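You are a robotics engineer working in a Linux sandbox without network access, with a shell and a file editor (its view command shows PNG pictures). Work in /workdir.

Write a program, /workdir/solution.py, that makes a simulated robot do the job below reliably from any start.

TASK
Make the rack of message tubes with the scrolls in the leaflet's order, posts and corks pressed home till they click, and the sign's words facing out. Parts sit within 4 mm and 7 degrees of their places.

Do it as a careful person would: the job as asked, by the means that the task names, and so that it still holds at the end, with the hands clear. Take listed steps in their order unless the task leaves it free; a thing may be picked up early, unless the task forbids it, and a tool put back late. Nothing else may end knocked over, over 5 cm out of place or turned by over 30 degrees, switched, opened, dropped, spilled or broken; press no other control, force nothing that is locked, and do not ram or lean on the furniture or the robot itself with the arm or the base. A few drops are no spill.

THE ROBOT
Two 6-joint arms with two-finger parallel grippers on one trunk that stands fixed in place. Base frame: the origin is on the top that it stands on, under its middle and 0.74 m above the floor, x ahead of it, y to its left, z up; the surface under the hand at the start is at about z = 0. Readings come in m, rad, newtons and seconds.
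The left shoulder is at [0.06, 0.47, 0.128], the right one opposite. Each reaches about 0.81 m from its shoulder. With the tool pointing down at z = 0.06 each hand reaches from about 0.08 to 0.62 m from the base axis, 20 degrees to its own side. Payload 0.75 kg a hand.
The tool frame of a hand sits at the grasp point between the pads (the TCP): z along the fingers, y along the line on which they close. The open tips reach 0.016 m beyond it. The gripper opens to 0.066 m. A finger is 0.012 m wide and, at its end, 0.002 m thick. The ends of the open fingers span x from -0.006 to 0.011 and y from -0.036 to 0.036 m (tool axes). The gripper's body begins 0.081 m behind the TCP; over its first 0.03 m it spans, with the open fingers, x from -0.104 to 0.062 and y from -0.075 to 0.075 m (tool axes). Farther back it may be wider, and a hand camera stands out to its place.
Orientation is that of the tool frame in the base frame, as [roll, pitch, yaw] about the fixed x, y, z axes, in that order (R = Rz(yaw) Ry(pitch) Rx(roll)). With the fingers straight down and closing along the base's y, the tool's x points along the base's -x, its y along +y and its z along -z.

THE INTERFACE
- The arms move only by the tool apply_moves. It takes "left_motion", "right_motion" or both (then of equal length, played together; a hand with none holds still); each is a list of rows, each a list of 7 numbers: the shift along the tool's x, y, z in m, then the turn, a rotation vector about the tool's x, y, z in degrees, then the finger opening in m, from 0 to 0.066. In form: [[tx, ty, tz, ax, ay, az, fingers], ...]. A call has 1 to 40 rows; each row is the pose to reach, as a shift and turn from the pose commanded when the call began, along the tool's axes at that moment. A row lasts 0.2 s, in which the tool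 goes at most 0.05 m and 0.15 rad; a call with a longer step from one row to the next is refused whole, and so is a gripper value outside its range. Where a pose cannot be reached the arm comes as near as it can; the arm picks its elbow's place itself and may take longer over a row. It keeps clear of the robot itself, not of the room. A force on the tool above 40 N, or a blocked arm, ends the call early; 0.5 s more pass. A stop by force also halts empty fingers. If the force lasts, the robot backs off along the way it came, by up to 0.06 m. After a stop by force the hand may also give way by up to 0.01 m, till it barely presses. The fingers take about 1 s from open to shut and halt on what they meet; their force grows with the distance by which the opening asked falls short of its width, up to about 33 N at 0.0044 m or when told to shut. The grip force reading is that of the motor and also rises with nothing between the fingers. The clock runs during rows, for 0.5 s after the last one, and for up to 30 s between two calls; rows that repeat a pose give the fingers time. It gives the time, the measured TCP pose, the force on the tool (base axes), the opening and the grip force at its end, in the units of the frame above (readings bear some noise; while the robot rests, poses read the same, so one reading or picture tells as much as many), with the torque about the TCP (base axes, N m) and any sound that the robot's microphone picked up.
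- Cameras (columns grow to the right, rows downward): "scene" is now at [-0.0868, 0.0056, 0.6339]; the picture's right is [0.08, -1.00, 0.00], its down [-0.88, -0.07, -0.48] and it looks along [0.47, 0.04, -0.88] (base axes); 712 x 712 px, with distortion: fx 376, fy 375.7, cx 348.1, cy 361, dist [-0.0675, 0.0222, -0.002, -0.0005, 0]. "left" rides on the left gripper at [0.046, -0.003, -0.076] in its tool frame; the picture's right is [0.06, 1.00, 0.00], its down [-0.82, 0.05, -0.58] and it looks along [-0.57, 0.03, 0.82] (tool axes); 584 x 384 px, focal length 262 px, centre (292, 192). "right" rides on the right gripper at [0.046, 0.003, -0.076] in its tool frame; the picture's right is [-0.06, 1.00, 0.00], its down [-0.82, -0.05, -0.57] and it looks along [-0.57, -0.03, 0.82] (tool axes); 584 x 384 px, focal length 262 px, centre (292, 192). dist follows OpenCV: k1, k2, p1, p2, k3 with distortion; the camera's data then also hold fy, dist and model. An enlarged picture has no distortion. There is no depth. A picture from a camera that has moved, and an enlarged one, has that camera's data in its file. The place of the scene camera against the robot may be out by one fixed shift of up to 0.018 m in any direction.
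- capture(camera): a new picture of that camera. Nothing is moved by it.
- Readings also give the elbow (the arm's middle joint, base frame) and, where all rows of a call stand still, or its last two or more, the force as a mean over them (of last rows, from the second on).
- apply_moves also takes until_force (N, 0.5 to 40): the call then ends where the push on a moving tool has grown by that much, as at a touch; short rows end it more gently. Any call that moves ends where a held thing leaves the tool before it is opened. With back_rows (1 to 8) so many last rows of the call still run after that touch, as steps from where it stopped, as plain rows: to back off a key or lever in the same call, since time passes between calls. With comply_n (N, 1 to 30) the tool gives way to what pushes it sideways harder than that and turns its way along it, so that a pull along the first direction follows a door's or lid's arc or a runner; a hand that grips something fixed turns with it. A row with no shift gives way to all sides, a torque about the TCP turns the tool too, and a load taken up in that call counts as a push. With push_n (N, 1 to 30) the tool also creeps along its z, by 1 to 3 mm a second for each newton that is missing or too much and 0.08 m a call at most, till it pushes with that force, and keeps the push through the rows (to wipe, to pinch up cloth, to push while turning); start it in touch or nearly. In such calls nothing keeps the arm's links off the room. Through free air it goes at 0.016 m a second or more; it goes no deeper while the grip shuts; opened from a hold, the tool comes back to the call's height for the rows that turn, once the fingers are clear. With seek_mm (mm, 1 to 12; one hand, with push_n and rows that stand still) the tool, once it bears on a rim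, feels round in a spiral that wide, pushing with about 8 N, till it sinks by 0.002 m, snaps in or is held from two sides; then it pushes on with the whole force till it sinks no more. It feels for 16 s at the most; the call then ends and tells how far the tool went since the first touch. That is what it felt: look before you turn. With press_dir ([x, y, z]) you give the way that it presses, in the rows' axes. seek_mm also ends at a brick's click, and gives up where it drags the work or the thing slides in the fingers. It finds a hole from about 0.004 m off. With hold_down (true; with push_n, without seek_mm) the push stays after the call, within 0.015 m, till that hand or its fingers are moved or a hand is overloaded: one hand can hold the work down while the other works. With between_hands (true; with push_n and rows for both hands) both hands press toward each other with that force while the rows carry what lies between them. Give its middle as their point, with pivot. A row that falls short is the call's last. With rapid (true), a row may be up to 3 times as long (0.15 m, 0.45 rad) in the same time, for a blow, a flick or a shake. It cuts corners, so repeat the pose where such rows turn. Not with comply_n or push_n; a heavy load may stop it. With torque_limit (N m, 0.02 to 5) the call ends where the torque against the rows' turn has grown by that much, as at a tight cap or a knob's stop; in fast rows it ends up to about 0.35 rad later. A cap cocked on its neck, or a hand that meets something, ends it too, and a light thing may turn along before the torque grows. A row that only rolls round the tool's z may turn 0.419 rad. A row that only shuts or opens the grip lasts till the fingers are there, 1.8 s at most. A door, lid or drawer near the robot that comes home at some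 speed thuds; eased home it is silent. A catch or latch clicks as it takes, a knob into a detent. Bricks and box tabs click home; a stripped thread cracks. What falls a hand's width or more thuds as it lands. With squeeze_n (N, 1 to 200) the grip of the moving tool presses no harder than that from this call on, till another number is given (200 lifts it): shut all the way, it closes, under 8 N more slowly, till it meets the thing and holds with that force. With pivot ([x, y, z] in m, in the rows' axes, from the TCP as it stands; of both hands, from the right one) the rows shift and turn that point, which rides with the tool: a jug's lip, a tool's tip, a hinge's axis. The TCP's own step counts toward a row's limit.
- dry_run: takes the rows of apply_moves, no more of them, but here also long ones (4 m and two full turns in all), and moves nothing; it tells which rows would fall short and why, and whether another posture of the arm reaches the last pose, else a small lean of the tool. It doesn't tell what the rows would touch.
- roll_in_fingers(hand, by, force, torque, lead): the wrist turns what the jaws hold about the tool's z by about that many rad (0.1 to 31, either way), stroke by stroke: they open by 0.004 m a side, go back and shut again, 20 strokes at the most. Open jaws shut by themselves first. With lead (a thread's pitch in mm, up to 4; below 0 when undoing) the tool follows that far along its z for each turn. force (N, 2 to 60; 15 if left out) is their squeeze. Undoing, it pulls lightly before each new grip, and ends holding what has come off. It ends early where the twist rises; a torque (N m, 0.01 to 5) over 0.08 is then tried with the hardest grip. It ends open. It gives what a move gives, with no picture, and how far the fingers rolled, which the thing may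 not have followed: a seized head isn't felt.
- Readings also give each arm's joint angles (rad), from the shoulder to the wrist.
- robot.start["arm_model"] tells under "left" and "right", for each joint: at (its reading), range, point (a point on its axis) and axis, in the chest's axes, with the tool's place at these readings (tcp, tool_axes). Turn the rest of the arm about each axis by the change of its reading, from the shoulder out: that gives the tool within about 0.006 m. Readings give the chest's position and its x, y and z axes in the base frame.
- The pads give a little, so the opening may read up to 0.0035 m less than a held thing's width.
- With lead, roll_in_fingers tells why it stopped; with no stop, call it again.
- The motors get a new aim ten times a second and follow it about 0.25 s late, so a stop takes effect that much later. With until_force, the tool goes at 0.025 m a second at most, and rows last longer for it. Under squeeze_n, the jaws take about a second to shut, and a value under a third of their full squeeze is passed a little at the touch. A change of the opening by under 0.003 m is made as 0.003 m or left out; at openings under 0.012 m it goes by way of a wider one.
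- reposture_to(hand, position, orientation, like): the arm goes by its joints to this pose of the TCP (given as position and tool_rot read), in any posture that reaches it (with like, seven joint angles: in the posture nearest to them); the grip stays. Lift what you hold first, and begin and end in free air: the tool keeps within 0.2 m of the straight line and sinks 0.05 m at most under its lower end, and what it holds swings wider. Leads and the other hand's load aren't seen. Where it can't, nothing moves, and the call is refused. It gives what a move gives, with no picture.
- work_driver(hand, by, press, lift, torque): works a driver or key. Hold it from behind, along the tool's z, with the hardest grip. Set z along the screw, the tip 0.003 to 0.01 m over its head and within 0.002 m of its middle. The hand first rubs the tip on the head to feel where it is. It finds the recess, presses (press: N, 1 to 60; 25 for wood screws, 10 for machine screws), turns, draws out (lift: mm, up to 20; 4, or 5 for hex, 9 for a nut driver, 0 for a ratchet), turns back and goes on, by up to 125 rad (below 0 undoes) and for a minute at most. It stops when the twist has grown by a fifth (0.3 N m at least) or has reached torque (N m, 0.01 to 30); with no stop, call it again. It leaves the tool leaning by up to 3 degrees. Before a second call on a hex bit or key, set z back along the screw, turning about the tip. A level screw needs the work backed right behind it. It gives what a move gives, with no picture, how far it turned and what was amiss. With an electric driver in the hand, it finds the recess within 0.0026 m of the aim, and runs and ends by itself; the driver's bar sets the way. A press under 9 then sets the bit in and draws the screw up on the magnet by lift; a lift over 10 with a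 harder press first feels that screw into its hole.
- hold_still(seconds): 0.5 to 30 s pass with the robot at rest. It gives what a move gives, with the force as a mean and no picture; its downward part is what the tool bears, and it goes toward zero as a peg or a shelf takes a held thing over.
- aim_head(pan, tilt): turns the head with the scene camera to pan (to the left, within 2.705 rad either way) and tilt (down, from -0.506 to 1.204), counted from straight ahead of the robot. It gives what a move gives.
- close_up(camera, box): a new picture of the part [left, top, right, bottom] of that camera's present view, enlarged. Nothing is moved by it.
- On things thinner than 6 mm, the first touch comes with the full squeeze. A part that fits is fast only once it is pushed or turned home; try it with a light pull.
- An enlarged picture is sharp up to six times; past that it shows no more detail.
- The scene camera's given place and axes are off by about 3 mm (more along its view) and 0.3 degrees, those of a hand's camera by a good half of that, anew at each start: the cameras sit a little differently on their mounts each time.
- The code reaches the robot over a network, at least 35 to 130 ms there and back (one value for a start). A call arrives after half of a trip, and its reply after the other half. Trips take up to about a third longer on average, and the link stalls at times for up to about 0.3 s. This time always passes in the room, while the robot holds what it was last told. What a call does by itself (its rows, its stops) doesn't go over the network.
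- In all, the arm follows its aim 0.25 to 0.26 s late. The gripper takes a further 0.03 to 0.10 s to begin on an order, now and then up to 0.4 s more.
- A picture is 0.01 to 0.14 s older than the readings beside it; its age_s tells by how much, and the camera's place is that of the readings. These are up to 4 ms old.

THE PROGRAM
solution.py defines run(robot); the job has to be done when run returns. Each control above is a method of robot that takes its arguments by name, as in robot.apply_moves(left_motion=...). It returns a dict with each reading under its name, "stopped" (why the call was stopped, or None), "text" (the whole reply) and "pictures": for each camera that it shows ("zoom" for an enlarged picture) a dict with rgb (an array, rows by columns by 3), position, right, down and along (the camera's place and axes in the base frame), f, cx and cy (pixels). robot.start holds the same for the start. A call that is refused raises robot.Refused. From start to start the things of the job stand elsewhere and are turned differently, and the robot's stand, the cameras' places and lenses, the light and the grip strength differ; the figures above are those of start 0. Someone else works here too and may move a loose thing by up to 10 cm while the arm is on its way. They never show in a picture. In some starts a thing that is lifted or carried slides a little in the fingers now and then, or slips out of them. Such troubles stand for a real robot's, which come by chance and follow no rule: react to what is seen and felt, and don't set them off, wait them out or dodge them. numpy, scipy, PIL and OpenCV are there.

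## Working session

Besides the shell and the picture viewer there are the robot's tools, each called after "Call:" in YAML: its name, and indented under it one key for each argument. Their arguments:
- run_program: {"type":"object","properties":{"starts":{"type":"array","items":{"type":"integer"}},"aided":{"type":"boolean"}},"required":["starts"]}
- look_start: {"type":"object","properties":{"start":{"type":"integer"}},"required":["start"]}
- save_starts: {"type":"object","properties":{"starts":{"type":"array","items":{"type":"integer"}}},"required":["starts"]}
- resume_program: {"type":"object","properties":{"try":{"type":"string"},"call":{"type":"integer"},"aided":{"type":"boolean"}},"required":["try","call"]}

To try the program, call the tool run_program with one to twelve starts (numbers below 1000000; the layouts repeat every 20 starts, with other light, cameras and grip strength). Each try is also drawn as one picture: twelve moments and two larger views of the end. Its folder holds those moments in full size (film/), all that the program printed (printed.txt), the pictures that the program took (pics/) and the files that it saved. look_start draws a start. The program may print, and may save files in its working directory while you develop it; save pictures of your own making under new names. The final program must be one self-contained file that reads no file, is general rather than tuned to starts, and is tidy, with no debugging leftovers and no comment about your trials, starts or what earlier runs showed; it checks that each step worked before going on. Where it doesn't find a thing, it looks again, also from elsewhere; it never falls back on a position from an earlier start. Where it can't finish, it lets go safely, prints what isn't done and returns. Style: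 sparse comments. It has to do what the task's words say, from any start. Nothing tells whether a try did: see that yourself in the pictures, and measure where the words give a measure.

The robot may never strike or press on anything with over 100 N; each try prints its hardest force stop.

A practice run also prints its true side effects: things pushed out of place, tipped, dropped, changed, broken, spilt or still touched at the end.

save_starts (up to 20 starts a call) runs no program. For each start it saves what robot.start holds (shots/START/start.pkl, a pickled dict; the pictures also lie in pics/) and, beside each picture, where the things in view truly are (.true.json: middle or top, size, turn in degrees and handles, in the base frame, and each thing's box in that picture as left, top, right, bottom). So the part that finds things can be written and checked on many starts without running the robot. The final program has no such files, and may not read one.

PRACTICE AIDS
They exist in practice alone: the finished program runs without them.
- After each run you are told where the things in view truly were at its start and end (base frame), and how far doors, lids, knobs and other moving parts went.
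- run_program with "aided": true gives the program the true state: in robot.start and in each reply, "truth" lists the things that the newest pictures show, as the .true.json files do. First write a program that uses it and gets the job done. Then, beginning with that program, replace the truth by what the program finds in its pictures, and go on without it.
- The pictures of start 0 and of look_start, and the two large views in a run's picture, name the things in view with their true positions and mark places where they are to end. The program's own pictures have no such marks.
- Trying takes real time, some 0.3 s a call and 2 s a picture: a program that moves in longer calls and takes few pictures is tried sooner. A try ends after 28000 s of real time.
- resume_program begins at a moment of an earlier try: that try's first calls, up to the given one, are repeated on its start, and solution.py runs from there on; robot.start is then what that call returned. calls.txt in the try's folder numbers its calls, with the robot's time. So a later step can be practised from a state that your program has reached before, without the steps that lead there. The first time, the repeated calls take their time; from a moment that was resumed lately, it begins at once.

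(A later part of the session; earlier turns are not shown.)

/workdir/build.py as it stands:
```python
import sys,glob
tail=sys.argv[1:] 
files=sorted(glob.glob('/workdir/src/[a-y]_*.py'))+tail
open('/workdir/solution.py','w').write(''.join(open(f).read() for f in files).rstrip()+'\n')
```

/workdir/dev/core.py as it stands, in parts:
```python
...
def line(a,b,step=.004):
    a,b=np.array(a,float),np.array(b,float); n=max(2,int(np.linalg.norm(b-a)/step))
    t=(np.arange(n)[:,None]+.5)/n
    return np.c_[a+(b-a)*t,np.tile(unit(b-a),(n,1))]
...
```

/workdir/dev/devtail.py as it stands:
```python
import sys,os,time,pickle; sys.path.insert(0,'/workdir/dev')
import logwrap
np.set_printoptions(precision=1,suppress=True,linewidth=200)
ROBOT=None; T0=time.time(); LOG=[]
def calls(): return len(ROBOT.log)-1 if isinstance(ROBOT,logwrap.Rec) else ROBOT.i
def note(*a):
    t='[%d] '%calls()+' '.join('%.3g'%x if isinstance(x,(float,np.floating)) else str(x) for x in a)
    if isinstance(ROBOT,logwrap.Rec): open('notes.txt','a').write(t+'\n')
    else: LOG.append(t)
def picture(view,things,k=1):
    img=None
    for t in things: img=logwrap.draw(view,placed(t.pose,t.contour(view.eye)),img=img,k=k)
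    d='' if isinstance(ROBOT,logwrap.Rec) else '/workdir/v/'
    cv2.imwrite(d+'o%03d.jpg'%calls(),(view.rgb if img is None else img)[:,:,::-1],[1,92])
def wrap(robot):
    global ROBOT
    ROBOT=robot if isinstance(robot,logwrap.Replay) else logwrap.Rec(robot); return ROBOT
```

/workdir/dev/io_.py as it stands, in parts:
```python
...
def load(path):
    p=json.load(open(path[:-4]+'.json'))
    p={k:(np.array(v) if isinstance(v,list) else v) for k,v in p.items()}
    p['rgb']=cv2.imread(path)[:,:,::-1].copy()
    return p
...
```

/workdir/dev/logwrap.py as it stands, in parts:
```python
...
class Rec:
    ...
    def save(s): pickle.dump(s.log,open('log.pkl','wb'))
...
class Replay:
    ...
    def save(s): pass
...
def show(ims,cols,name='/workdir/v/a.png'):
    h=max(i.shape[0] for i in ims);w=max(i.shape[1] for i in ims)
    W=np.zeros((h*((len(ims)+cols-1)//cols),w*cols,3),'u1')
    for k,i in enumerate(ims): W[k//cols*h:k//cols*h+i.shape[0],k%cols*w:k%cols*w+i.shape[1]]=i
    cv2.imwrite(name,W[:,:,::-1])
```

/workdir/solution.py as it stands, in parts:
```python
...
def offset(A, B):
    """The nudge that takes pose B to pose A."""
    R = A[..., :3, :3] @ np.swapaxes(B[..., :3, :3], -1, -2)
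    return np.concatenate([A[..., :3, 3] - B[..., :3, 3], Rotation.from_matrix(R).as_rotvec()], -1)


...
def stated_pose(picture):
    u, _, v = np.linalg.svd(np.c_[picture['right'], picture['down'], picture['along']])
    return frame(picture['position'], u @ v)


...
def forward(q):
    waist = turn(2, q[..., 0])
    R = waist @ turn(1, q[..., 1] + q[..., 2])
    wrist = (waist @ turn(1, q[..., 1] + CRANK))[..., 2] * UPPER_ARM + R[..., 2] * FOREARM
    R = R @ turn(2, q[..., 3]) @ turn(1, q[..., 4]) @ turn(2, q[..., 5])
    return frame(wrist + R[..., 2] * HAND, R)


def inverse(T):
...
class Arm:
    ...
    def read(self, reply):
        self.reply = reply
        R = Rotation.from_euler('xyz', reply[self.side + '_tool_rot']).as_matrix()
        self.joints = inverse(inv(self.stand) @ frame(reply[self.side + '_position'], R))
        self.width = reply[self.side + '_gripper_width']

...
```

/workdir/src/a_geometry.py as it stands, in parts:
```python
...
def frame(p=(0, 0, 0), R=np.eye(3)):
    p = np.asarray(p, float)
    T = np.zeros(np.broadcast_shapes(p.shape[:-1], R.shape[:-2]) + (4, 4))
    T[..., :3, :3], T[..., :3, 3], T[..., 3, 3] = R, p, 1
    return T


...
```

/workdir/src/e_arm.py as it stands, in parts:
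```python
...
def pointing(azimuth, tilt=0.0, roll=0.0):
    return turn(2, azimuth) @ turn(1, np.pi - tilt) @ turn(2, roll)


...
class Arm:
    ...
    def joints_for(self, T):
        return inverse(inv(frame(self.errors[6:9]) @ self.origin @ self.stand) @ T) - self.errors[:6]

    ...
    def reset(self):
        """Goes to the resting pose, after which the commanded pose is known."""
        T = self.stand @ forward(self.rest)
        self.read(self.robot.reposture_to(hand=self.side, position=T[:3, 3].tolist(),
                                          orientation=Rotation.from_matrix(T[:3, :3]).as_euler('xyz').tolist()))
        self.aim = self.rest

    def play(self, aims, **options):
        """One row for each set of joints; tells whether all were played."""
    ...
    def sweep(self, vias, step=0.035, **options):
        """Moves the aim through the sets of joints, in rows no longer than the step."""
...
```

Call:
run_program:
  starts: [0,2,3]
  aided: true

```text
start 0: the program ran to its end; ended at 134 s after 104 calls; force stops 0; side effects: none; picture: runs/008_start0/film.png
truly, at the start (base frame, m): rack top plate middle [0.27, 0.015, 0.021], turned -90.0 degrees; message tube middle [0.475, 0.343, 0.053], turned 100.0 degrees; pink message scroll middle [0.437, -0.292, 0.046], turned -90.0 degrees; message tube middle [0.507, 0.474, 0.012], turned -176.0 degrees; yellow message scroll middle [0.437, -0.151, 0.046], turned -90.0 degrees; message tube middle [0.396, 0.298, 0.053], turned 178.0 degrees; green message scroll middle [0.437, -0.339, 0.046], turned -90.0 degrees; message tube middle [0.509, 0.118, 0.053], turned 161.0 degrees; blue message scroll middle [0.437, -0.198, 0.046], turned -90.0 degrees; message tube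 middle [0.481, 0.172, 0.053], turned -111.0 degrees; purple message scroll middle [0.437, -0.245, 0.046], turned -90.0 degrees; rack sign middle [0.27, -0.225, 0.025], turned -90.0 degrees; rack post middle [0.185, 0.107, 0.011], turned -71.0 degrees; rack post middle [0.27, 0.388, 0.019], turned 162.0 degrees; cork stopper middle [0.389, 0.345, 0.021], turned -18.0 degrees; cork stopper middle [0.514, 0.279, 0.021], turned 39.0 degrees
truly, at the end (base frame, m): rack top plate middle [0.27, 0.015, 0.021], turned -90.0 degrees; message tube middle [0.475, 0.343, 0.053], turned 100.0 degrees; pink message scroll middle [0.437, -0.292, 0.046], turned -90.0 degrees; message tube middle [0.507, 0.474, 0.012], turned -176.0 degrees; yellow message scroll middle [0.437, -0.151, 0.046], turned -90.0 degrees; message tube middle [0.396, 0.298, 0.053], turned 178.0 degrees; green message scroll middle [0.437, -0.339, 0.046], turned -90.0 degrees; message tube middle [0.509, 0.118, 0.053], turned 161.0 degrees; blue message scroll middle [0.437, -0.198, 0.046], turned -90.0 degrees; message tube middle [0.481, 0.172, 0.053], turned -111.0 degrees; purple message scroll middle [0.437, -0.245, 0.046], turned -90.0 degrees; rack sign middle [0.27, -0.225, 0.025], turned -90.0 degrees; rack post middle [0.185, 0.107, 0.011], turned -71.0 degrees; rack post middle [0.387, 0.125, 0.051], turned -75.0 degrees; cork stopper middle [0.389, 0.345, 0.021], turned -18.0 degrees; cork stopper middle [0.514, 0.279, 0.021], turned 39.0 degrees

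start 2: the program ran to its end; ended at 126 s after 103 calls; force stops 0; side effects: none; picture: runs/008_start2/film.png
truly, at the start (base frame, m): rack top plate middle [0.27, 0.015, 0.021], turned -90.0 degrees; message tube middle [0.393, 0.255, 0.053], turned 24.0 degrees; pink message scroll middle [0.437, -0.292, 0.046], turned -90.0 degrees; message tube middle [0.493, 0.249, 0.053], turned 39.0 degrees; yellow message scroll middle [0.437, -0.151, 0.046], turned -90.0 degrees; message tube middle [0.378, 0.465, 0.012], turned -1.0 degrees; green message scroll middle [0.437, -0.339, 0.046], turned -90.0 degrees; message tube middle [0.497, 0.142, 0.053], turned -62.0 degrees; blue message scroll middle [0.437, -0.198, 0.046], turned -90.0 degrees; message tube middle [0.483, -0.015, 0.053], turned -2.0 degrees; purple message scroll middle [0.437, -0.245, 0.046], turned -90.0 degrees; rack sign middle [0.27, -0.225, 0.025], turned -90.0 degrees; rack post middle [0.217, -0.036, 0.019], turned -6.0 degrees; rack post middle [0.192, 0.015, 0.014], turned -150.0 degrees; cork stopper middle [0.51, 0.402, 0.021], turned 40.0 degrees; cork stopper middle [0.386, 0.334, 0.021], turned 17.0 degrees
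truly, at the end (base frame, m): rack top plate middle [0.27, 0.015, 0.021], turned -90.0 degrees; message tube middle [0.393, 0.255, 0.053], turned 24.0 degrees; pink message scroll middle [0.437, -0.292, 0.046], turned -90.0 degrees; message tube middle [0.493, 0.249, 0.053], turned 39.0 degrees; yellow message scroll middle [0.437, -0.151, 0.046], turned -90.0 degrees; message tube middle [0.378, 0.465, 0.012], turned -1.0 degrees; green message scroll middle [0.437, -0.339, 0.046], turned -90.0 degrees; message tube middle [0.497, 0.142, 0.053], turned -62.0 degrees; blue message scroll middle [0.437, -0.198, 0.046], turned -90.0 degrees; message tube middle [0.483, -0.015, 0.053], turned -2.0 degrees; purple message scroll middle [0.437, -0.245, 0.046], turned -90.0 degrees; rack sign middle [0.27, -0.225, 0.025], turned -90.0 degrees; rack post middle [0.387, 0.127, 0.051], turned -120.0 degrees; rack post middle [0.192, 0.015, 0.014], turned -150.0 degrees; cork stopper middle [0.51, 0.402, 0.021], turned 40.0 degrees; cork stopper middle [0.386, 0.334, 0.021], turned 17.0 degrees

start 3: the program ran to its end; ended at 136 s after 103 calls; force stops 1, the hardest at 40 N; side effects: none; picture: runs/008_start3/film.png
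truly, at the start (base frame, m): rack top plate middle [0.27, 0.015, 0.021], turned -90.0 degrees; message tube middle [0.491, 0.413, 0.053], turned 81.0 degrees; pink message scroll middle [0.437, -0.292, 0.046], turned -90.0 degrees; message tube middle [0.584, 0.303, 0.012], turned 84.0 degrees; yellow message scroll middle [0.437, -0.151, 0.046], turned -90.0 degrees; message tube middle [0.325, 0.308, 0.053], turned -26.0 degrees; green message scroll middle [0.437, -0.339, 0.046], turned -90.0 degrees; message tube middle [0.49, 0.114, 0.053], turned -2.0 degrees; blue message scroll middle [0.437, -0.198, 0.046], turned -90.0 degrees; message tube middle [0.447, 0.119, 0.053], turned -109.0 degrees; purple message scroll middle [0.437, -0.245, 0.046], turned -90.0 degrees; rack sign middle [0.27, -0.225, 0.025], turned -90.0 degrees; rack post middle [0.214, 0.102, 0.019], turned -5.0 degrees; rack post middle [0.237, 0.319, 0.019], turned -140.0 degrees; cork stopper middle [0.346, 0.376, 0.021], turned -38.0 degrees; cork stopper middle [0.392, 0.29, 0.021], turned 95.0 degrees
truly, at the end (base frame, m): rack top plate middle [0.27, 0.015, 0.021], turned -90.0 degrees; message tube middle [0.491, 0.413, 0.053], turned 81.0 degrees; pink message scroll middle [0.437, -0.292, 0.046], turned -90.0 degrees; message tube middle [0.584, 0.303, 0.012], turned 84.0 degrees; yellow message scroll middle [0.437, -0.151, 0.046], turned -90.0 degrees; message tube middle [0.325, 0.308, 0.053], turned -26.0 degrees; green message scroll middle [0.437, -0.339, 0.046], turned -90.0 degrees; message tube middle [0.49, 0.114, 0.053], turned -2.0 degrees; blue message scroll middle [0.437, -0.198, 0.046], turned -90.0 degrees; message tube middle [0.447, 0.119, 0.053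], turned -109.0 degrees; purple message scroll middle [0.437, -0.245, 0.046], turned -90.0 degrees; rack sign middle [0.27, -0.225, 0.025], turned -90.0 degrees; rack post middle [0.396, 0.12, 0.051], turned -76.0 degrees; rack post middle [0.237, 0.319, 0.019], turned -140.0 degrees; cork stopper middle [0.346, 0.376, 0.021], turned -38.0 degrees; cork stopper middle [0.392, 0.29, 0.021], turned 95.0 degrees
left arm stopped: stopped in row 2 (left hand): the force on the tool passed its limit at 40 N (the readings are from after the stop); the commanded pose is now the measured one
```

```bash
cd /workdir && for k in 0 2 3; do echo == $k; cut -c1-220 runs/008_start$k/notes.txt | grep -v '^[a-z ]' ; done; grep -n "^[a-z]" runs/008_start0/notes.txt | cut -c1-200 | head -40
```

```text
== 0
[39] [(np.float64(1.9), 52, (-0.1, 0.3)), (np.float64(1.9), -45, (-0.1, 0.3)), (np.float64(2.0), 60, (-0.1, 0.3)), (np.float64(2.0), 52, (-0.1, 0.22)), (np.float64(2.0), 52, (-0.04, 0.18)), (np.float64(2.0), 52, (-0.04, 
[44] see post [ 0.1 -0.5  0.5] 0.884 True [-0.1  0.  -0.   0.1 -0.3  0.8]
[47] at True [ 0.1  0.5 -0.4 -2.5 -5.2  4.2]
[48] shut 0.0163 33 [-0.4  0.4 -0.2 -1.8  2.1  2.9]
[49] hold post [  0.7  -0.5   1.6  -6.4 -14.7   8.1] 0.822 True [-0.1  0.1 -0.3  0.5 -0.4  0.8]
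[54] hold post [ 0.1  0.1 -0.  -0.6 -5.2  0.8] 0.779 True [-0.1 -0.1  0.1 -1.1 -0.8  0.6]
[62] over False [ 0.3 -0.3  2.6 -5.1 -6.8 -0.7]
[66] down [-0.1 -0.6  0.4  2.8 -1.3  4.4]
[72] see post [-1.5  0.4  0.5] 0.781 True [ 0.5  0.2  0.1  0.6 -0.8  0.6]
[75] at True [ 0.1  0.6  0.1 -2.  -1.   0.6]
[76] shut 0.0166 32.5 [ 0.2  0.4  0.5 -3.  -2.7  0.6]
[77] hold post [-0.5 -0.2  0.9 10.4  5.4  0. ] 0.732 True [ 0.2  0.3  0.1  0.9 -0.3  0.9]
[82] hold post [-0.1  0.   0.4  0.4  1.   0. ] 0.753 True [ 0.1 -0.  -0.   1.6 -0.3 -0.2]
[85] over True [-0.4  0.   0.2  2.4  4.   3.4]
[86] in [ -0.1  -0.5 -10.1   2.5   3.9   3.7] [-0.3 -4.1  1.3 -3.5 -1.6 -2.1] [2.0, -2.2, 6.1]
[87] in [ 0.3 -0.7 -5.1 -2.4 -1.   1.8] [-0.6 -7.8  0.4 -3.9 -1.7 -2.3] [-5.3, 7.8, 0.2]
[88] in [ 1.4 -0.6 -2.6 -5.3 -5.2  1.9] [ 0.3 -7.7  2.  -3.2 -9.5 -2.6] [-1.7, 3.5, 4.0]
[89] in [-0.1  1.7 -0.3  4.1 -0.4 -0.6] [ 1.2 -6.1  2.1  0.  -4.8 -1.2] [2.4, -2.4, 6.3]
[90] in [ 0.2  1.8  0.2  5.7  1.  -2.4] [ 3.3 -4.4  8.   1.7 -9.1  2.4] [8.2, -8.6, 14.0]
[91] in [-0.   1.9  0.3 12.1  7.2 -1.9] [ 5.2  3.4  5.1  3.3 -2.6  4.6] [8.5, -10.6, 15.3]
[92] in [-0.2  1.7  1.3 13.6  8.6 -1.7] [6.6 8.2 4.1 5.  2.4 6.3] [6.2, -9.2, 17.1]
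[92] t: 118.5
[93] press 4 err [-0.3  1.6  1.4 12.8  7.8 -0.8] dq [ 6.2 14.4 10.4  6.7  1.3  4.8] [-6.8, 3.4, 12.3] []
[94] press 8 err [-0.3  1.5  1.4 11.5  9.3  0.2] dq [ 7.  22.  14.7  6.3  1.7  5.5] [1.5, -4.8, 19.5] []
[95] press 12 err [-0.1  1.5  2.6 11.5  9.2  2.3] dq [ 7.3 28.2 17.1  7.8  5.4  3.7] [4.0, -7.2, 21.9] []
[96] press 16 err [-0.1  1.3  3.1 11.5 10.6  3.4] dq [ 7.6 36.1 19.2  8.3  8.8  3.3] [4.7, -8.1, 22.8] []
[97] press 20 err [ 1.3 -0.4  6.8  3.7  5.6  6.4] dq [ 8.1 38.7 18.3  7.8 10.3  1.5] [7.0, -9.7, 24.6] []
[98] press 24 err [ 1.5 -0.9  8.4  0.8  4.2  7.5] dq [ 8.1 43.1 22.3  8.1 11.   0.8] [9.4, -14.2, 29.9] []
[99] press 28 err [ 1.5 -1.1  8.5  0.7  2.7  8.4] dq [ 7.5 49.6 27.7 10.4  9.9 -1.1] [4.8, -7.1, 29.5] []
[100] press 0 err [ 1.9 -1.9  8.1 -0.7 -2.8  3.2] dq [ 5.3 -0.4 -4.5  4.7  4.   0.6] [-8.2, 6.2, 2.4] []
[101] hold post [ -2.2   0.1  -0.2  -5.1 -66.2  -0.8] 0.443 True [ 0.  -0.  -0.   1.5  0.3  0.4]
== 2
[39] [(np.float64(3.4), -55, (-0.1, 0.22)), (np.float64(3.5), -55, (-0.1, 0.3)), (np.float64(3.7), 60, (-0.1, 0.3)), (np.float64(3.7), 60, (-0.04, 0.3)), (np.float64(3.8), 60, (-0.1, 0.22)), (np.float64(3.8), -55, (-0.04
[44] see post [0.  0.9 1. ] 0.837 True [ 0.  -0.2 -0.4  0.4 -0.4  0.2]
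[47] at True [-0.1  0.7  0.5  3.5 -4.  -0.7]
[48] shut 0.0163 27.3 [-1.   0.4  1.7  5.1 -0.9 -7.7]
[49] hold post [-0.8 -0.1  0.8 -5.2 -5.9 -7.5] 0.682 True [-0.1 -0.3 -0.1  1.3 -0.4  0.2]
[54] hold post [-0.9  0.1  1.5 -0.  -1.1 -0.1] 0.727 True [ 0.4 -1.3  0.1  1.5 -0.3  2.7]
[62] over False [-0.5 -0.1  3.2 -4.6  0.6  4. ]
[62] down [-0.5 -0.1 -0.8 -4.6  0.6  4. ]
[68] see post [1.6 2.9 0.6] 0.799 True [ 0.1 -0.   0.2  0.   0.2  1.1]
[71] at True [-0.7 -0.4 -0.7  1.2 -1.1 -3. ]
[72] shut 0.0163 27.2 [-0.5 -0.6  0.6 -0.1 -2.6 -2.9]
[73] hold post [-0.5  0.1  0.6 -6.5  2.3 -0. ] 0.648 True [-0.   0.2  0.   0.9 -0.6  1.8]
[78] hold post [-0.2 -0.1  0.4 -0.3  1.3 -0. ] 0.735 True [-0.1 -0.1  0.1  0.3 -0.2  0.5]
[84] over True [-0.1 -0.   4.1 -1.1 -4.8 -5.5]
[85] in [-0.2  0.  -8.7 -2.  -5.6 -1.6] [-4.3 -1.7 -7.4  2.7 -5.  -3.1] [-10.8, 11.0, 1.2]
[86] in [-1.2  1.6 -6.1  2.3  2.8  0.3] [-3.  -2.9 -4.   1.  -0.8 -2.4] [4.3, -2.0, 5.5]
[87] in [-0.3  0.4 -2.2  0.4  3.4 -0.1] [-1.9 -5.1 -3.6 -1.1  1.7 -0.4] [6.0, -5.1, 6.4]
[88] in [-0.3  0.6 -0.3  2.6  5.5  0.4] [-0.8 -2.5 -3.9 -2.2  3.9  0.6] [-5.7, 6.6, 2.3]
[89] in [-0.2  0.6 -0.3  1.1  4.   0.3] [ 0.2 -0.3  2.9 -3.3 -4.3  2. ] [1.0, -1.0, 8.5]
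[90] in [-0.6  1.1 -0.1  4.   6.9  0.5] [ 1.4  3.6  6.3 -4.5 -5.8  3.3] [3.8, -4.2, 14.5]
[91] in [-1.1  1.4  0.6  8.9  9.   0.9] [ 1.4  7.6  7.7 -3.5 -2.4  2.3] [10.1, -10.7, 18.7]
[91] t: 111.2
[92] press 4 err [-0.9  1.   1.6 10.3  7.5  0. ] dq [ 0.2 14.8  9.   2.6  0.9  1.2] [7.6, -8.0, 18.1] []
[93] press 8 err [-0.9  1.1  2.7 10.3  8.9  1.2] dq [ 0.7 21.  11.5  5.7  4.8  0.9] [8.5, -9.4, 20.2] []
[94] press 12 err [-0.8  0.6  4.1 10.4 10.2  1.5] dq [ 0.7 28.7 10.5  8.8 10.9  0.9] [7.8, -10.1, 21.6] []
[95] press 16 err [ 0.6 -0.7  9.3 -3.7  4.3  6.5] dq [ 3.7 24.9 15.5  6.7  7.3  1.1] [-0.2, -1.8, 17.0] []
[96] press 20 err [ 1.2 -1.2 10.9 -5.   2.8  6.6] dq [ 3.7 31.1 16.3 10.2  9.7  0.9] [7.5, -9.5, 22.8] []
[97] press 24 err [ 1.2 -1.5 11.1 -7.2  4.9  8.7] dq [ 4.8 38.5 19.9 10.4  9.8  1.1] [7.2, -9.9, 26.4] []
[98] press 28 err [ 1.2 -1.6 11.1 -7.2  4.9  8.8] dq [ 4.6 45.8 24.3 13.6  9.3  1. ] [10.5, -14.0, 33.5] []
[99] press 0 err [ 2.4 -2.8 10.6 -8.  -4.2  6.3] dq [ 1.7 -3.  -9.3 -2.   6.1 -2. ] [-10.7, 8.4, 0.1] []
[100] hold post [ -3.7   0.1  -0.9   0.7 -71.8   0.6] 0.428 True [ 0.1  0.1 -0.1  1.1 -0.7  0.9]
== 3
[39] [(np.float64(3.1), 60, (-0.1, 0.22)), (np.float64(3.3), -55, (-0.1, 0.22)), (np.float64(3.6), 60, (-0.04, 0.18)), (np.float64(3.7), -55, (-0.04, 0.18)), (np.float64(4.5), 52, (-0.1, 0.22)), (np.float64(4.5), 52, (-0
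[44] see post [ 0.1 -0.1  0.2] 0.918 True [-0.1  0.2  1.  -0.2 -0.3 -2.7]
[47] at True [-0.4  0.3  0.1  5.2  0.5  0.2]
[48] shut 0.016 33.1 [-0.   0.   0.5  5.1 -0.4  0.6]
[49] hold post [ -0.6  -0.3   0.9  -0.2 -21.7   0.4] 0.812 True [-0.2  0.2  0.4 -1.1 -0.1 -1.9]
[54] hold post [-0.1  0.1  0.6  0.2  6.6 -0.3] 0.777 True [-0.3  0.3  0.2 -1.3  0.2  1.3]
[60] over True [ 0.1  0.1  3.2 -8.2 -1.4  1.9]
[60] down [ 0.1  0.1 -0.8 -8.2 -1.4  1.9]
[66] see post [-1.  -5.3  0.5] 0.863 True [ 0.1 -0.2  0.4 -1.   0.4 -1.5]
[69] at True [ 0.6  0.3  0.3  2.1 -0.3 -0.6]
[70] shut 0.0164 32.9 [ 0.6 -0.   1.3  1.3 -0.9 -0.6]
[71] hold post [-0.2 -0.3  0.7 -1.5  3.5 -0. ] 0.715 True [ 0.1 -0.2  0.4 -0.1  0.7 -1.4]
[76] hold post [-0.5  0.1  0.5  2.1  4.4 -0. ] 0.735 True [ 0.6 -0.2  0.8 -0.8  1.2 -0.6]
[84] over False [ 0.4  0.3  4.6 -0.8 -6.7 -3.5]
[85] in [ 0.2  0.4 -8.1 -0.8 -6.7 -3.5] [ -0.4  -4.7  -5.    3.3 -11.7  -0.7] [-7.2, 7.7, 3.9]
[86] in [-2.3  2.2 -7.9  7.5  3.3 -3.7] [ -1.1  -4.    3.6   3.8 -10.6   0.4] [5.2, -6.7, 12.1]
[87] in [-1.7  0.7 -3.3  5.2  6.2 -1.2] [-1.6 -8.2  4.8  1.3 -3.4  0.1] [5.1, -4.0, 6.1]
[88] in [ 0.1 -0.6  0.7  2.1  3.1  1.5] [-2.1 -7.9  0.7  0.9 -0.  -2.5] [6.5, -5.8, 6.7]
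[89] in [ 0.1 -0.6  0.8  2.1  3.1  1.5] [-2.6 -1.2 -0.2  0.5 -3.9 -3.6] [-6.3, 7.1, 4.0]
[90] in [ 0.1 -0.6  0.9  2.1  3.1  1.5] [-3.1  5.5 -1.3  0.  -7.8 -4.7] [-7.1, 6.4, 7.6]
[91] in [-0.2 -0.3  1.1  2.9  6.   1.4] [-2.8 12.7 -3.6 -2.1 -8.3 -4.4] [-2.5, 4.4, 12.6]
[91] t: 119.9
[92] press 4 err [-0.3 -0.   1.2  2.9  6.  -0.6] dq [-2.5 18.8  2.9 -4.1 -8.3 -2.1] [-1.7, 4.3, 16.3] []
[93] press 8 err [-0.4 -0.2  2.5  2.8  6.  -0.6] dq [-3.  24.7  5.5 -6.2 -4.2 -2.4] [4.0, -2.3, 22.7] []
[94] press 12 err [-0.3 -0.4  3.6  3.7  5.7 -2.7] dq [-3.5 31.5  7.3 -7.4  0.3 -1.1] [1.7, 0.4, 19.7] []
[95] press 16 err [-0.1 -0.4  3.8  4.1  3.5 -2.6] dq [-4.1 37.9 13.  -7.3 -0.4 -2.5] [-2.4, 4.6, 21.9] []
[96] press 20 err [ 0.5 -0.5  6.1  4.5  1.3 -2.7] dq [-4.4 43.  13.4 -7.1  5.5 -3.4] [-5.4, 10.0, 20.2] []
[97] press 24 err [ 0.6 -0.5  6.3  4.4  1.3 -4.7] dq [-4.2 50.2 17.8 -8.8  6.4 -1.2] [2.5, -0.5, 29.8] []
[98] press 28 err [ 0.8 -0.5  6.   4.4  1.3 -4.7] dq [0. 0. 0. 0. 0. 0.] [3.8, -5.5, 3.7] []
[99] press 0 err [-7.9  5.3 -8.6 27.  36.1 -1.1] dq [  0.  -35.5  -9.1   0.4  -2.9   0.2] [-0.2, 0.3, -10.0] []
[100] hold post [-1.8 -0.  -0.2 -7.3 28.6  0. ] 0.68 True [ 0.1  0.2  0.1  0.7  2.  -0.3]
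23:left_position: [0.388, 0.124, 0.0635]
24:left_tool_rot: [-3.119, 0.018, 2.363]
25:left_ft_force: [6.2, -9.2, 17.1]
26:left_wrist_torque: [0.28, 0.45, 0.03]
27:left_gripper_width: 0.0166
28:left_gripper_force: 33.0
29:left_joint angles: [0.803, 0.482, 0.0, 1.442, 0.024, 1.203, 0.016]
30:left_elbow: [0.1931, 0.332, 0.366]
31:right_position: [0.2517, -0.4507, 0.2985]
32:right_tool_rot: [-3.138, -0.012, 3.138]
33:right_ft_force: [1.8, 0.7, 0.3]
34:right_wrist_torque: [-0.04, -0.01, -0.01]
35:right_gripper_width: 0.0659
36:right_gripper_force: 0.1
37:right_joint angles: [0.105, -0.51, 0.0, 1.813, -0.002, 1.852, 0.106]
38:right_elbow: [-0.034, -0.4801, 0.4191]
39:left joints allow a turn about the tool's z of: [2.967, -2.967]
40:chest position: [0.0001, -0.0, 0.1281]
41:chest axes: [[1.0, 0.0, 0.0002], [0.0, 1.0, 0.0001], [-0.0002, -0.0001, 1.0]]
42:head pan, tilt: [-0.002, 0.901]
43:heard: snap
```

View /workdir/runs/008_start0/film.png

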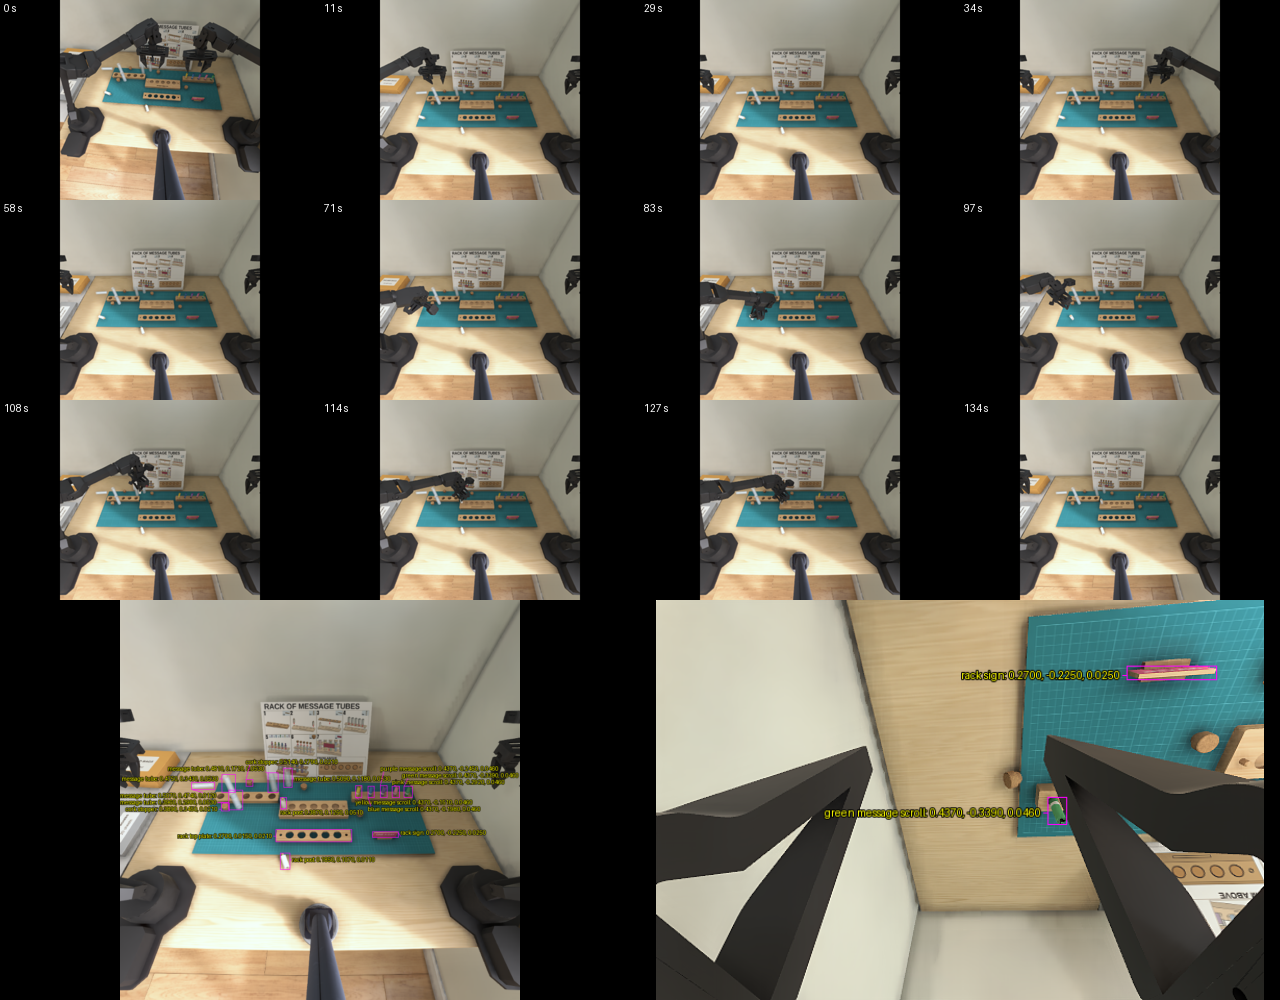

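```bash
cd /workdir && python3 - <<'E'
import pickle,re
for k in (0,2,3):
    L=pickle.load(open('/workdir/runs/008_start%d/log.pkl'%k,'rb'))
    print(k,[(i,re.findall(r'heard:.*',r['text'])) for i,(n,a,r) in enumerate(L) if 'heard' in r['text']])
    if k==0: print([x for x in L[92][2] if not x.startswith(('left','right'))], L[92][2].get('heard'))
E
ls runs/008_start0/*.jpg; python3 - <<'E'
import cv2,sys,glob
sys.path.insert(0,'/workdir/dev'); import logwrap
fs=sorted(glob.glob('/workdir/runs/008_start0/o*.jpg'))[1:]
logwrap.show([cv2.imread(f)[:,:,::-1] for f in fs],3)
E
```

```text
0 [(92, ['heard: snap'])]
['stopped', 'text', 't', 'chest position', 'chest axes', 'head pan, tilt', 'heard', 'pictures'] snap
2 [(92, ['heard: snap'])]
3 [(93, ['heard: snap'])]
runs/008_start0/o039.jpg
runs/008_start0/o044.jpg
runs/008_start0/o049.jpg
runs/008_start0/o054.jpg
runs/008_start0/o072.jpg
runs/008_start0/o077.jpg
runs/008_start0/o082.jpg
runs/008_start0/o101.jpg
```

View /workdir/v/a.png

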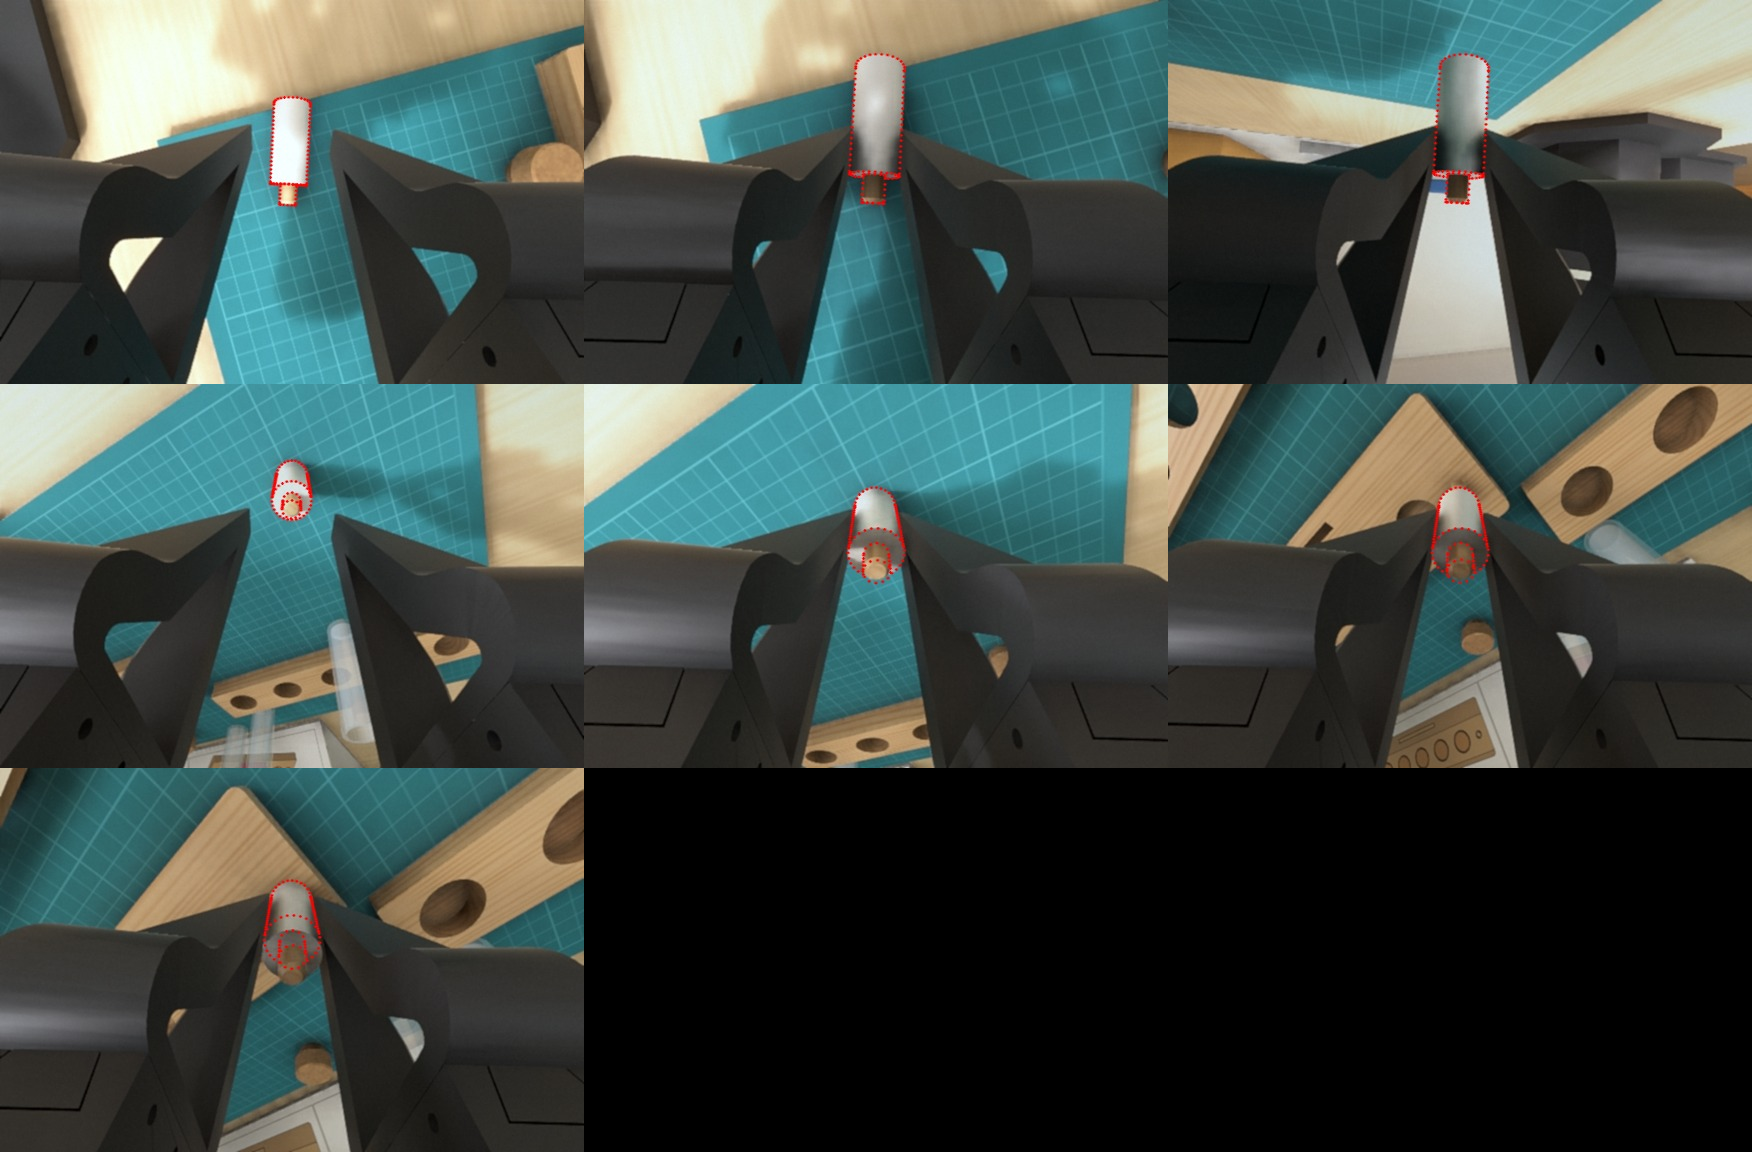

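```bash
cd /workdir && cat > dev/x2.py <<'E'
def run(robot):
    robot=wrap(robot)
    arm=Arm(robot,'left'); arm.reset()
    Arm(robot,'right').reset()
    q0=arm.joints_for(frame([.38,.09,.17],pointing(-.9,.2)))
    arm.sweep([q0]); out=[]
    for amp in ([.001,.002,.001,.001,.001,.001],[.003,.004,.003,.003,.003,.003]):
      for sg in (1,-1,1):
        for k in range(30 if amp[0]<.002 else 16):
            arm.play([arm.aim+sg*np.array(amp)]); out.append(np.r_[arm.aim-q0,arm.joints-q0])
    np.save('steps.npy',out)
E
python3 build.py dev/devtail.py dev/x2.py
```

```text
(no output)
```

Call:
run_program:
  starts: [4,5]
  aided: true

```text
start 4: the program ran to its end; ended at 114 s after 141 calls; force stops 0; side effects: none; picture: runs/009_start4/film.png
truly, at the start (base frame, m): rack top plate middle [0.27, 0.015, 0.021], turned -90.0 degrees; message tube middle [0.504, 0.314, 0.053], turned 117.0 degrees; pink message scroll middle [0.437, -0.292, 0.046], turned -90.0 degrees; message tube middle [0.507, 0.378, 0.053], turned 131.0 degrees; yellow message scroll middle [0.437, -0.151, 0.046], turned -90.0 degrees; message tube middle [0.371, 0.402, 0.053], turned 47.0 degrees; green message scroll middle [0.437, -0.339, 0.046], turned -90.0 degrees; message tube middle [0.364, 0.181, 0.053], turned 140.0 degrees; blue message scroll middle [0.437, -0.198, 0.046], turned -90.0 degrees; message tube middle [0.452, -0.049, 0.053], turned -169.0 degrees; purple message scroll middle [0.437, -0.245, 0.046], turned -90.0 degrees; rack sign middle [0.27, -0.225, 0.025], turned -90.0 degrees; rack post middle [0.17, 0.212, 0.009], turned 139.0 degrees; rack post middle [0.183, 0.287, 0.009], turned 159.0 degrees; cork stopper middle [0.479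, 0.271, 0.021], turned 178.0 degrees; cork stopper middle [0.434, 0.43, 0.013], turned -179.0 degrees
truly, at the end (base frame, m): rack top plate middle [0.27, 0.015, 0.021], turned -90.0 degrees; message tube middle [0.504, 0.314, 0.053], turned 117.0 degrees; pink message scroll middle [0.437, -0.292, 0.046], turned -90.0 degrees; message tube middle [0.507, 0.378, 0.053], turned 131.0 degrees; yellow message scroll middle [0.437, -0.151, 0.046], turned -90.0 degrees; message tube middle [0.371, 0.402, 0.053], turned 47.0 degrees; green message scroll middle [0.437, -0.339, 0.046], turned -90.0 degrees; message tube middle [0.364, 0.181, 0.053], turned 140.0 degrees; blue message scroll middle [0.437, -0.198, 0.046], turned -90.0 degrees; message tube middle [0.452, -0.049, 0.053], turned -169.0 degrees; purple message scroll middle [0.437, -0.245, 0.046], turned -90.0 degrees; rack sign middle [0.27, -0.225, 0.025], turned -90.0 degrees; rack post middle [0.17, 0.212, 0.009], turned 139.0 degrees; rack post middle [0.183, 0.287, 0.009], turned 159.0 degrees; cork stopper middle [0.479, 0.271, 0.021], turned 178.0 degrees; cork stopper middle [0.434, 0.43, 0.013], turned -179.0 degrees

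start 5: the program ran to its end; ended at 124 s after 141 calls; force stops 0; side effects: none; picture: runs/009_start5/film.png
truly, at the start (base frame, m): rack top plate middle [0.27, 0.015, 0.021], turned -90.0 degrees; message tube middle [0.383, 0.396, 0.053], turned 10.0 degrees; pink message scroll middle [0.437, -0.292, 0.046], turned -90.0 degrees; message tube middle [0.33, 0.369, 0.053], turned 66.0 degrees; yellow message scroll middle [0.437, -0.151, 0.046], turned -90.0 degrees; message tube middle [0.575, 0.407, 0.012], turned 90.0 degrees; green message scroll middle [0.437, -0.339, 0.046], turned -90.0 degrees; message tube middle [0.51, 0.091, 0.053], turned -80.0 degrees; blue message scroll middle [0.437, -0.198, 0.046], turned -90.0 degrees; message tube middle [0.503, 0.008, 0.053], turned 88.0 degrees; purple message scroll middle [0.437, -0.245, 0.046], turned -90.0 degrees; rack sign middle [0.27, -0.225, 0.025], turned -90.0 degrees; rack post middle [0.187, 0.238, 0.011], turned 122.0 degrees; rack post middle [0.224, 0.317, 0.019], turned 138.0 degrees; cork stopper middle [0.353, 0.259, 0.021], turned 105.0 degrees; cork stopper middle [0.394, 0.329, 0.021], turned 35.0 degrees
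truly, at the end (base frame, m): rack top plate middle [0.27, 0.015, 0.021], turned -90.0 degrees; message tube middle [0.383, 0.396, 0.053], turned 10.0 degrees; pink message scroll middle [0.437, -0.292, 0.046], turned -90.0 degrees; message tube middle [0.33, 0.369, 0.053], turned 66.0 degrees; yellow message scroll middle [0.437, -0.151, 0.046], turned -90.0 degrees; message tube middle [0.575, 0.407, 0.012], turned 90.0 degrees; green message scroll middle [0.437, -0.339, 0.046], turned -90.0 degrees; message tube middle [0.51, 0.091, 0.053], turned -80.0 degrees; blue message scroll middle [0.437, -0.198, 0.046], turned -90.0 degrees; message tube middle [0.503, 0.008, 0.053], turned 88.0 degrees; purple message scroll middle [0.437, -0.245, 0.046], turned -90.0 degrees; rack sign middle [0.27, -0.225, 0.025], turned -90.0 degrees; rack post middle [0.187, 0.238, 0.011], turned 122.0 degrees; rack post middle [0.224, 0.317, 0.019], turned 138.0 degrees; cork stopper middle [0.353, 0.259, 0.021], turned 105.0 degrees; cork stopper middle [0.394, 0.329, 0.021], turned 35.0 degrees
```

```bash
cd /workdir && python3 - <<'E'
import numpy as np,cv2
W=np.full((900,1500,3),255,'u1')
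for r,k in enumerate((4,5)):
    D=np.load('runs/009_start%d/steps.npy'%k)*1e3
    for j in range(6):
        x0,y0=j%2*750+20,j//2*300+200
        sc=2.2 if j==1 else 3.5
        if r==0:
            for v in range(-20,50,10): cv2.line(W,(x0,int(y0-v*sc)),(x0+700,int(y0-v*sc)),(225,225,225))
            cv2.putText(W,'j%d'%j,(x0,y0-170),0,.6,(0,0,0))
            cv2.polylines(W,[np.c_[x0+np.arange(len(D))*5,y0-D[:,j]*sc].astype('i4')],False,(0,0,0))
        cv2.polylines(W,[np.c_[x0+np.arange(len(D))*5,y0-D[:,6+j]*sc].astype('i4')],False,((0,0,255),(255,0,0))[r])
cv2.imwrite('v/a.png',W)
E
```

```text
(no output)
```

View /workdir/v/a.png

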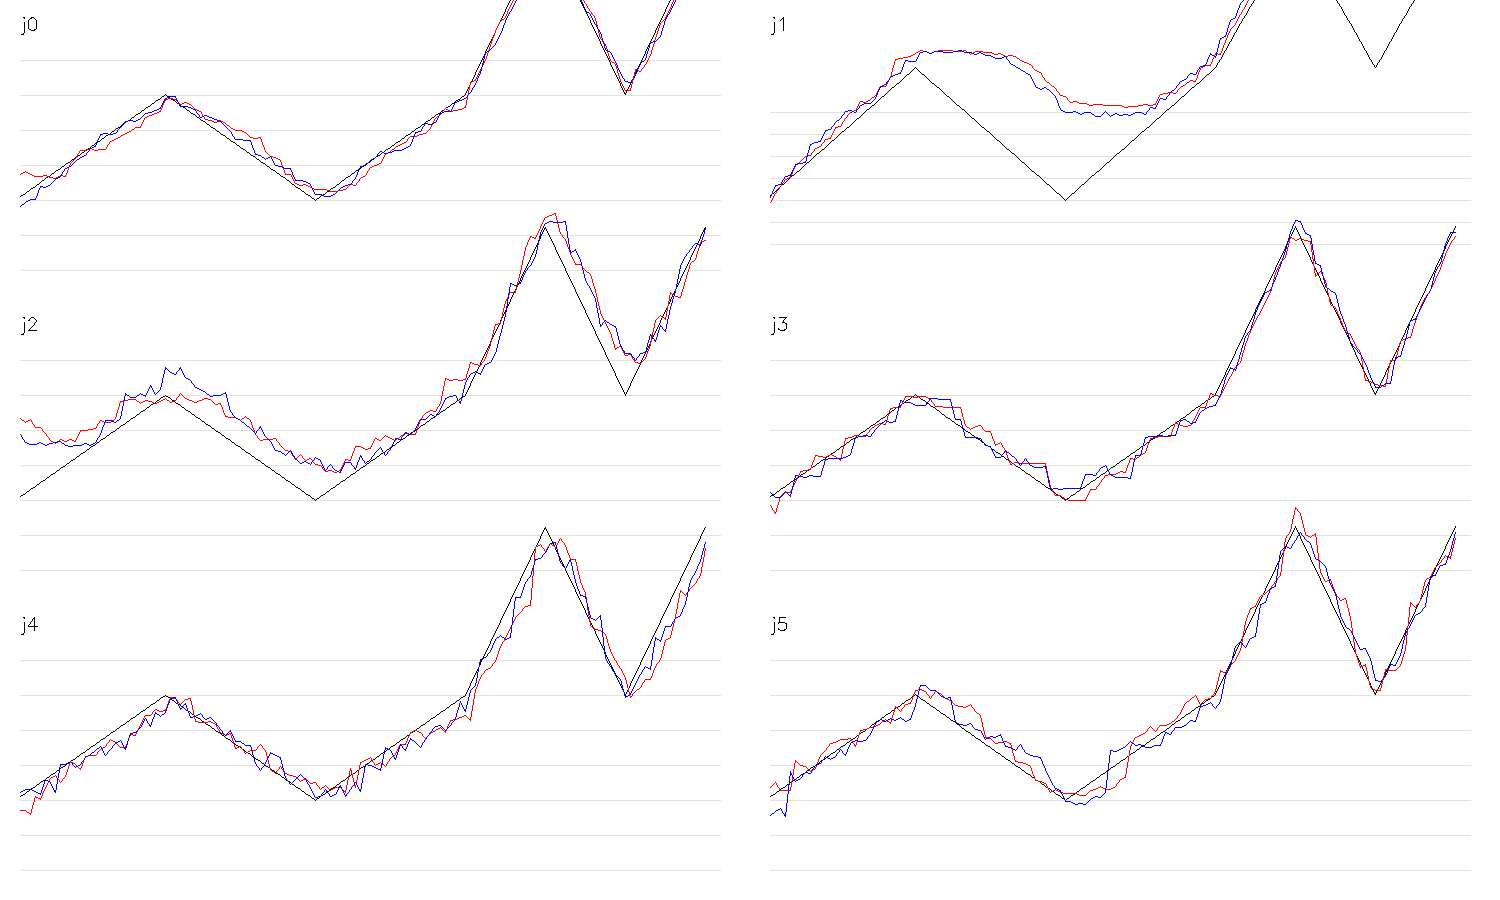

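```bash
cd /workdir && cat > dev/u7.py <<'E'
import sys; sys.path.insert(0,'/workdir/dev')
import logwrap,pickle,time
exec(open('/workdir/solution.py').read())
r=logwrap.Replay('/workdir/runs/008_start0'); arm=Arm(r,'left')
D=[];C=[]
for i,(n,k,rep) in enumerate(r.log):
    arm.read(rep); ja=np.array(rep['left_joint angles'])[[0,1,3,4,5,6]]
    if i>39: D.append(arm.joints-ja*1)
    if 84<i<94: print(i,(arm.joints*1e3),ja*1e3)
    if 'left' in rep['pictures'] and i:
        q=inverse(inv(arm.stand)@stated_pose(rep['pictures']['left'])@inv(arm.mount)); C.append(offset(forward(q),forward(arm.joints))*1e3)
print(np.array(C)); print(rep['pictures'].keys(), r.log[101][2]['pictures']['left'])
print(r.start['arm_model']['left'])
E
python3 dev/u7.py
```

```text
Traceback (most recent call last):
  File "/workdir/dev/u7.py", line 7, in <module>
    arm.read(rep); ja=np.array(rep['left_joint angles'])[[0,1,3,4,5,6]]
    ~~~~~~~~^^^^^
  File "<string>", line 815, in read
KeyError: 'left_tool_rot'
```

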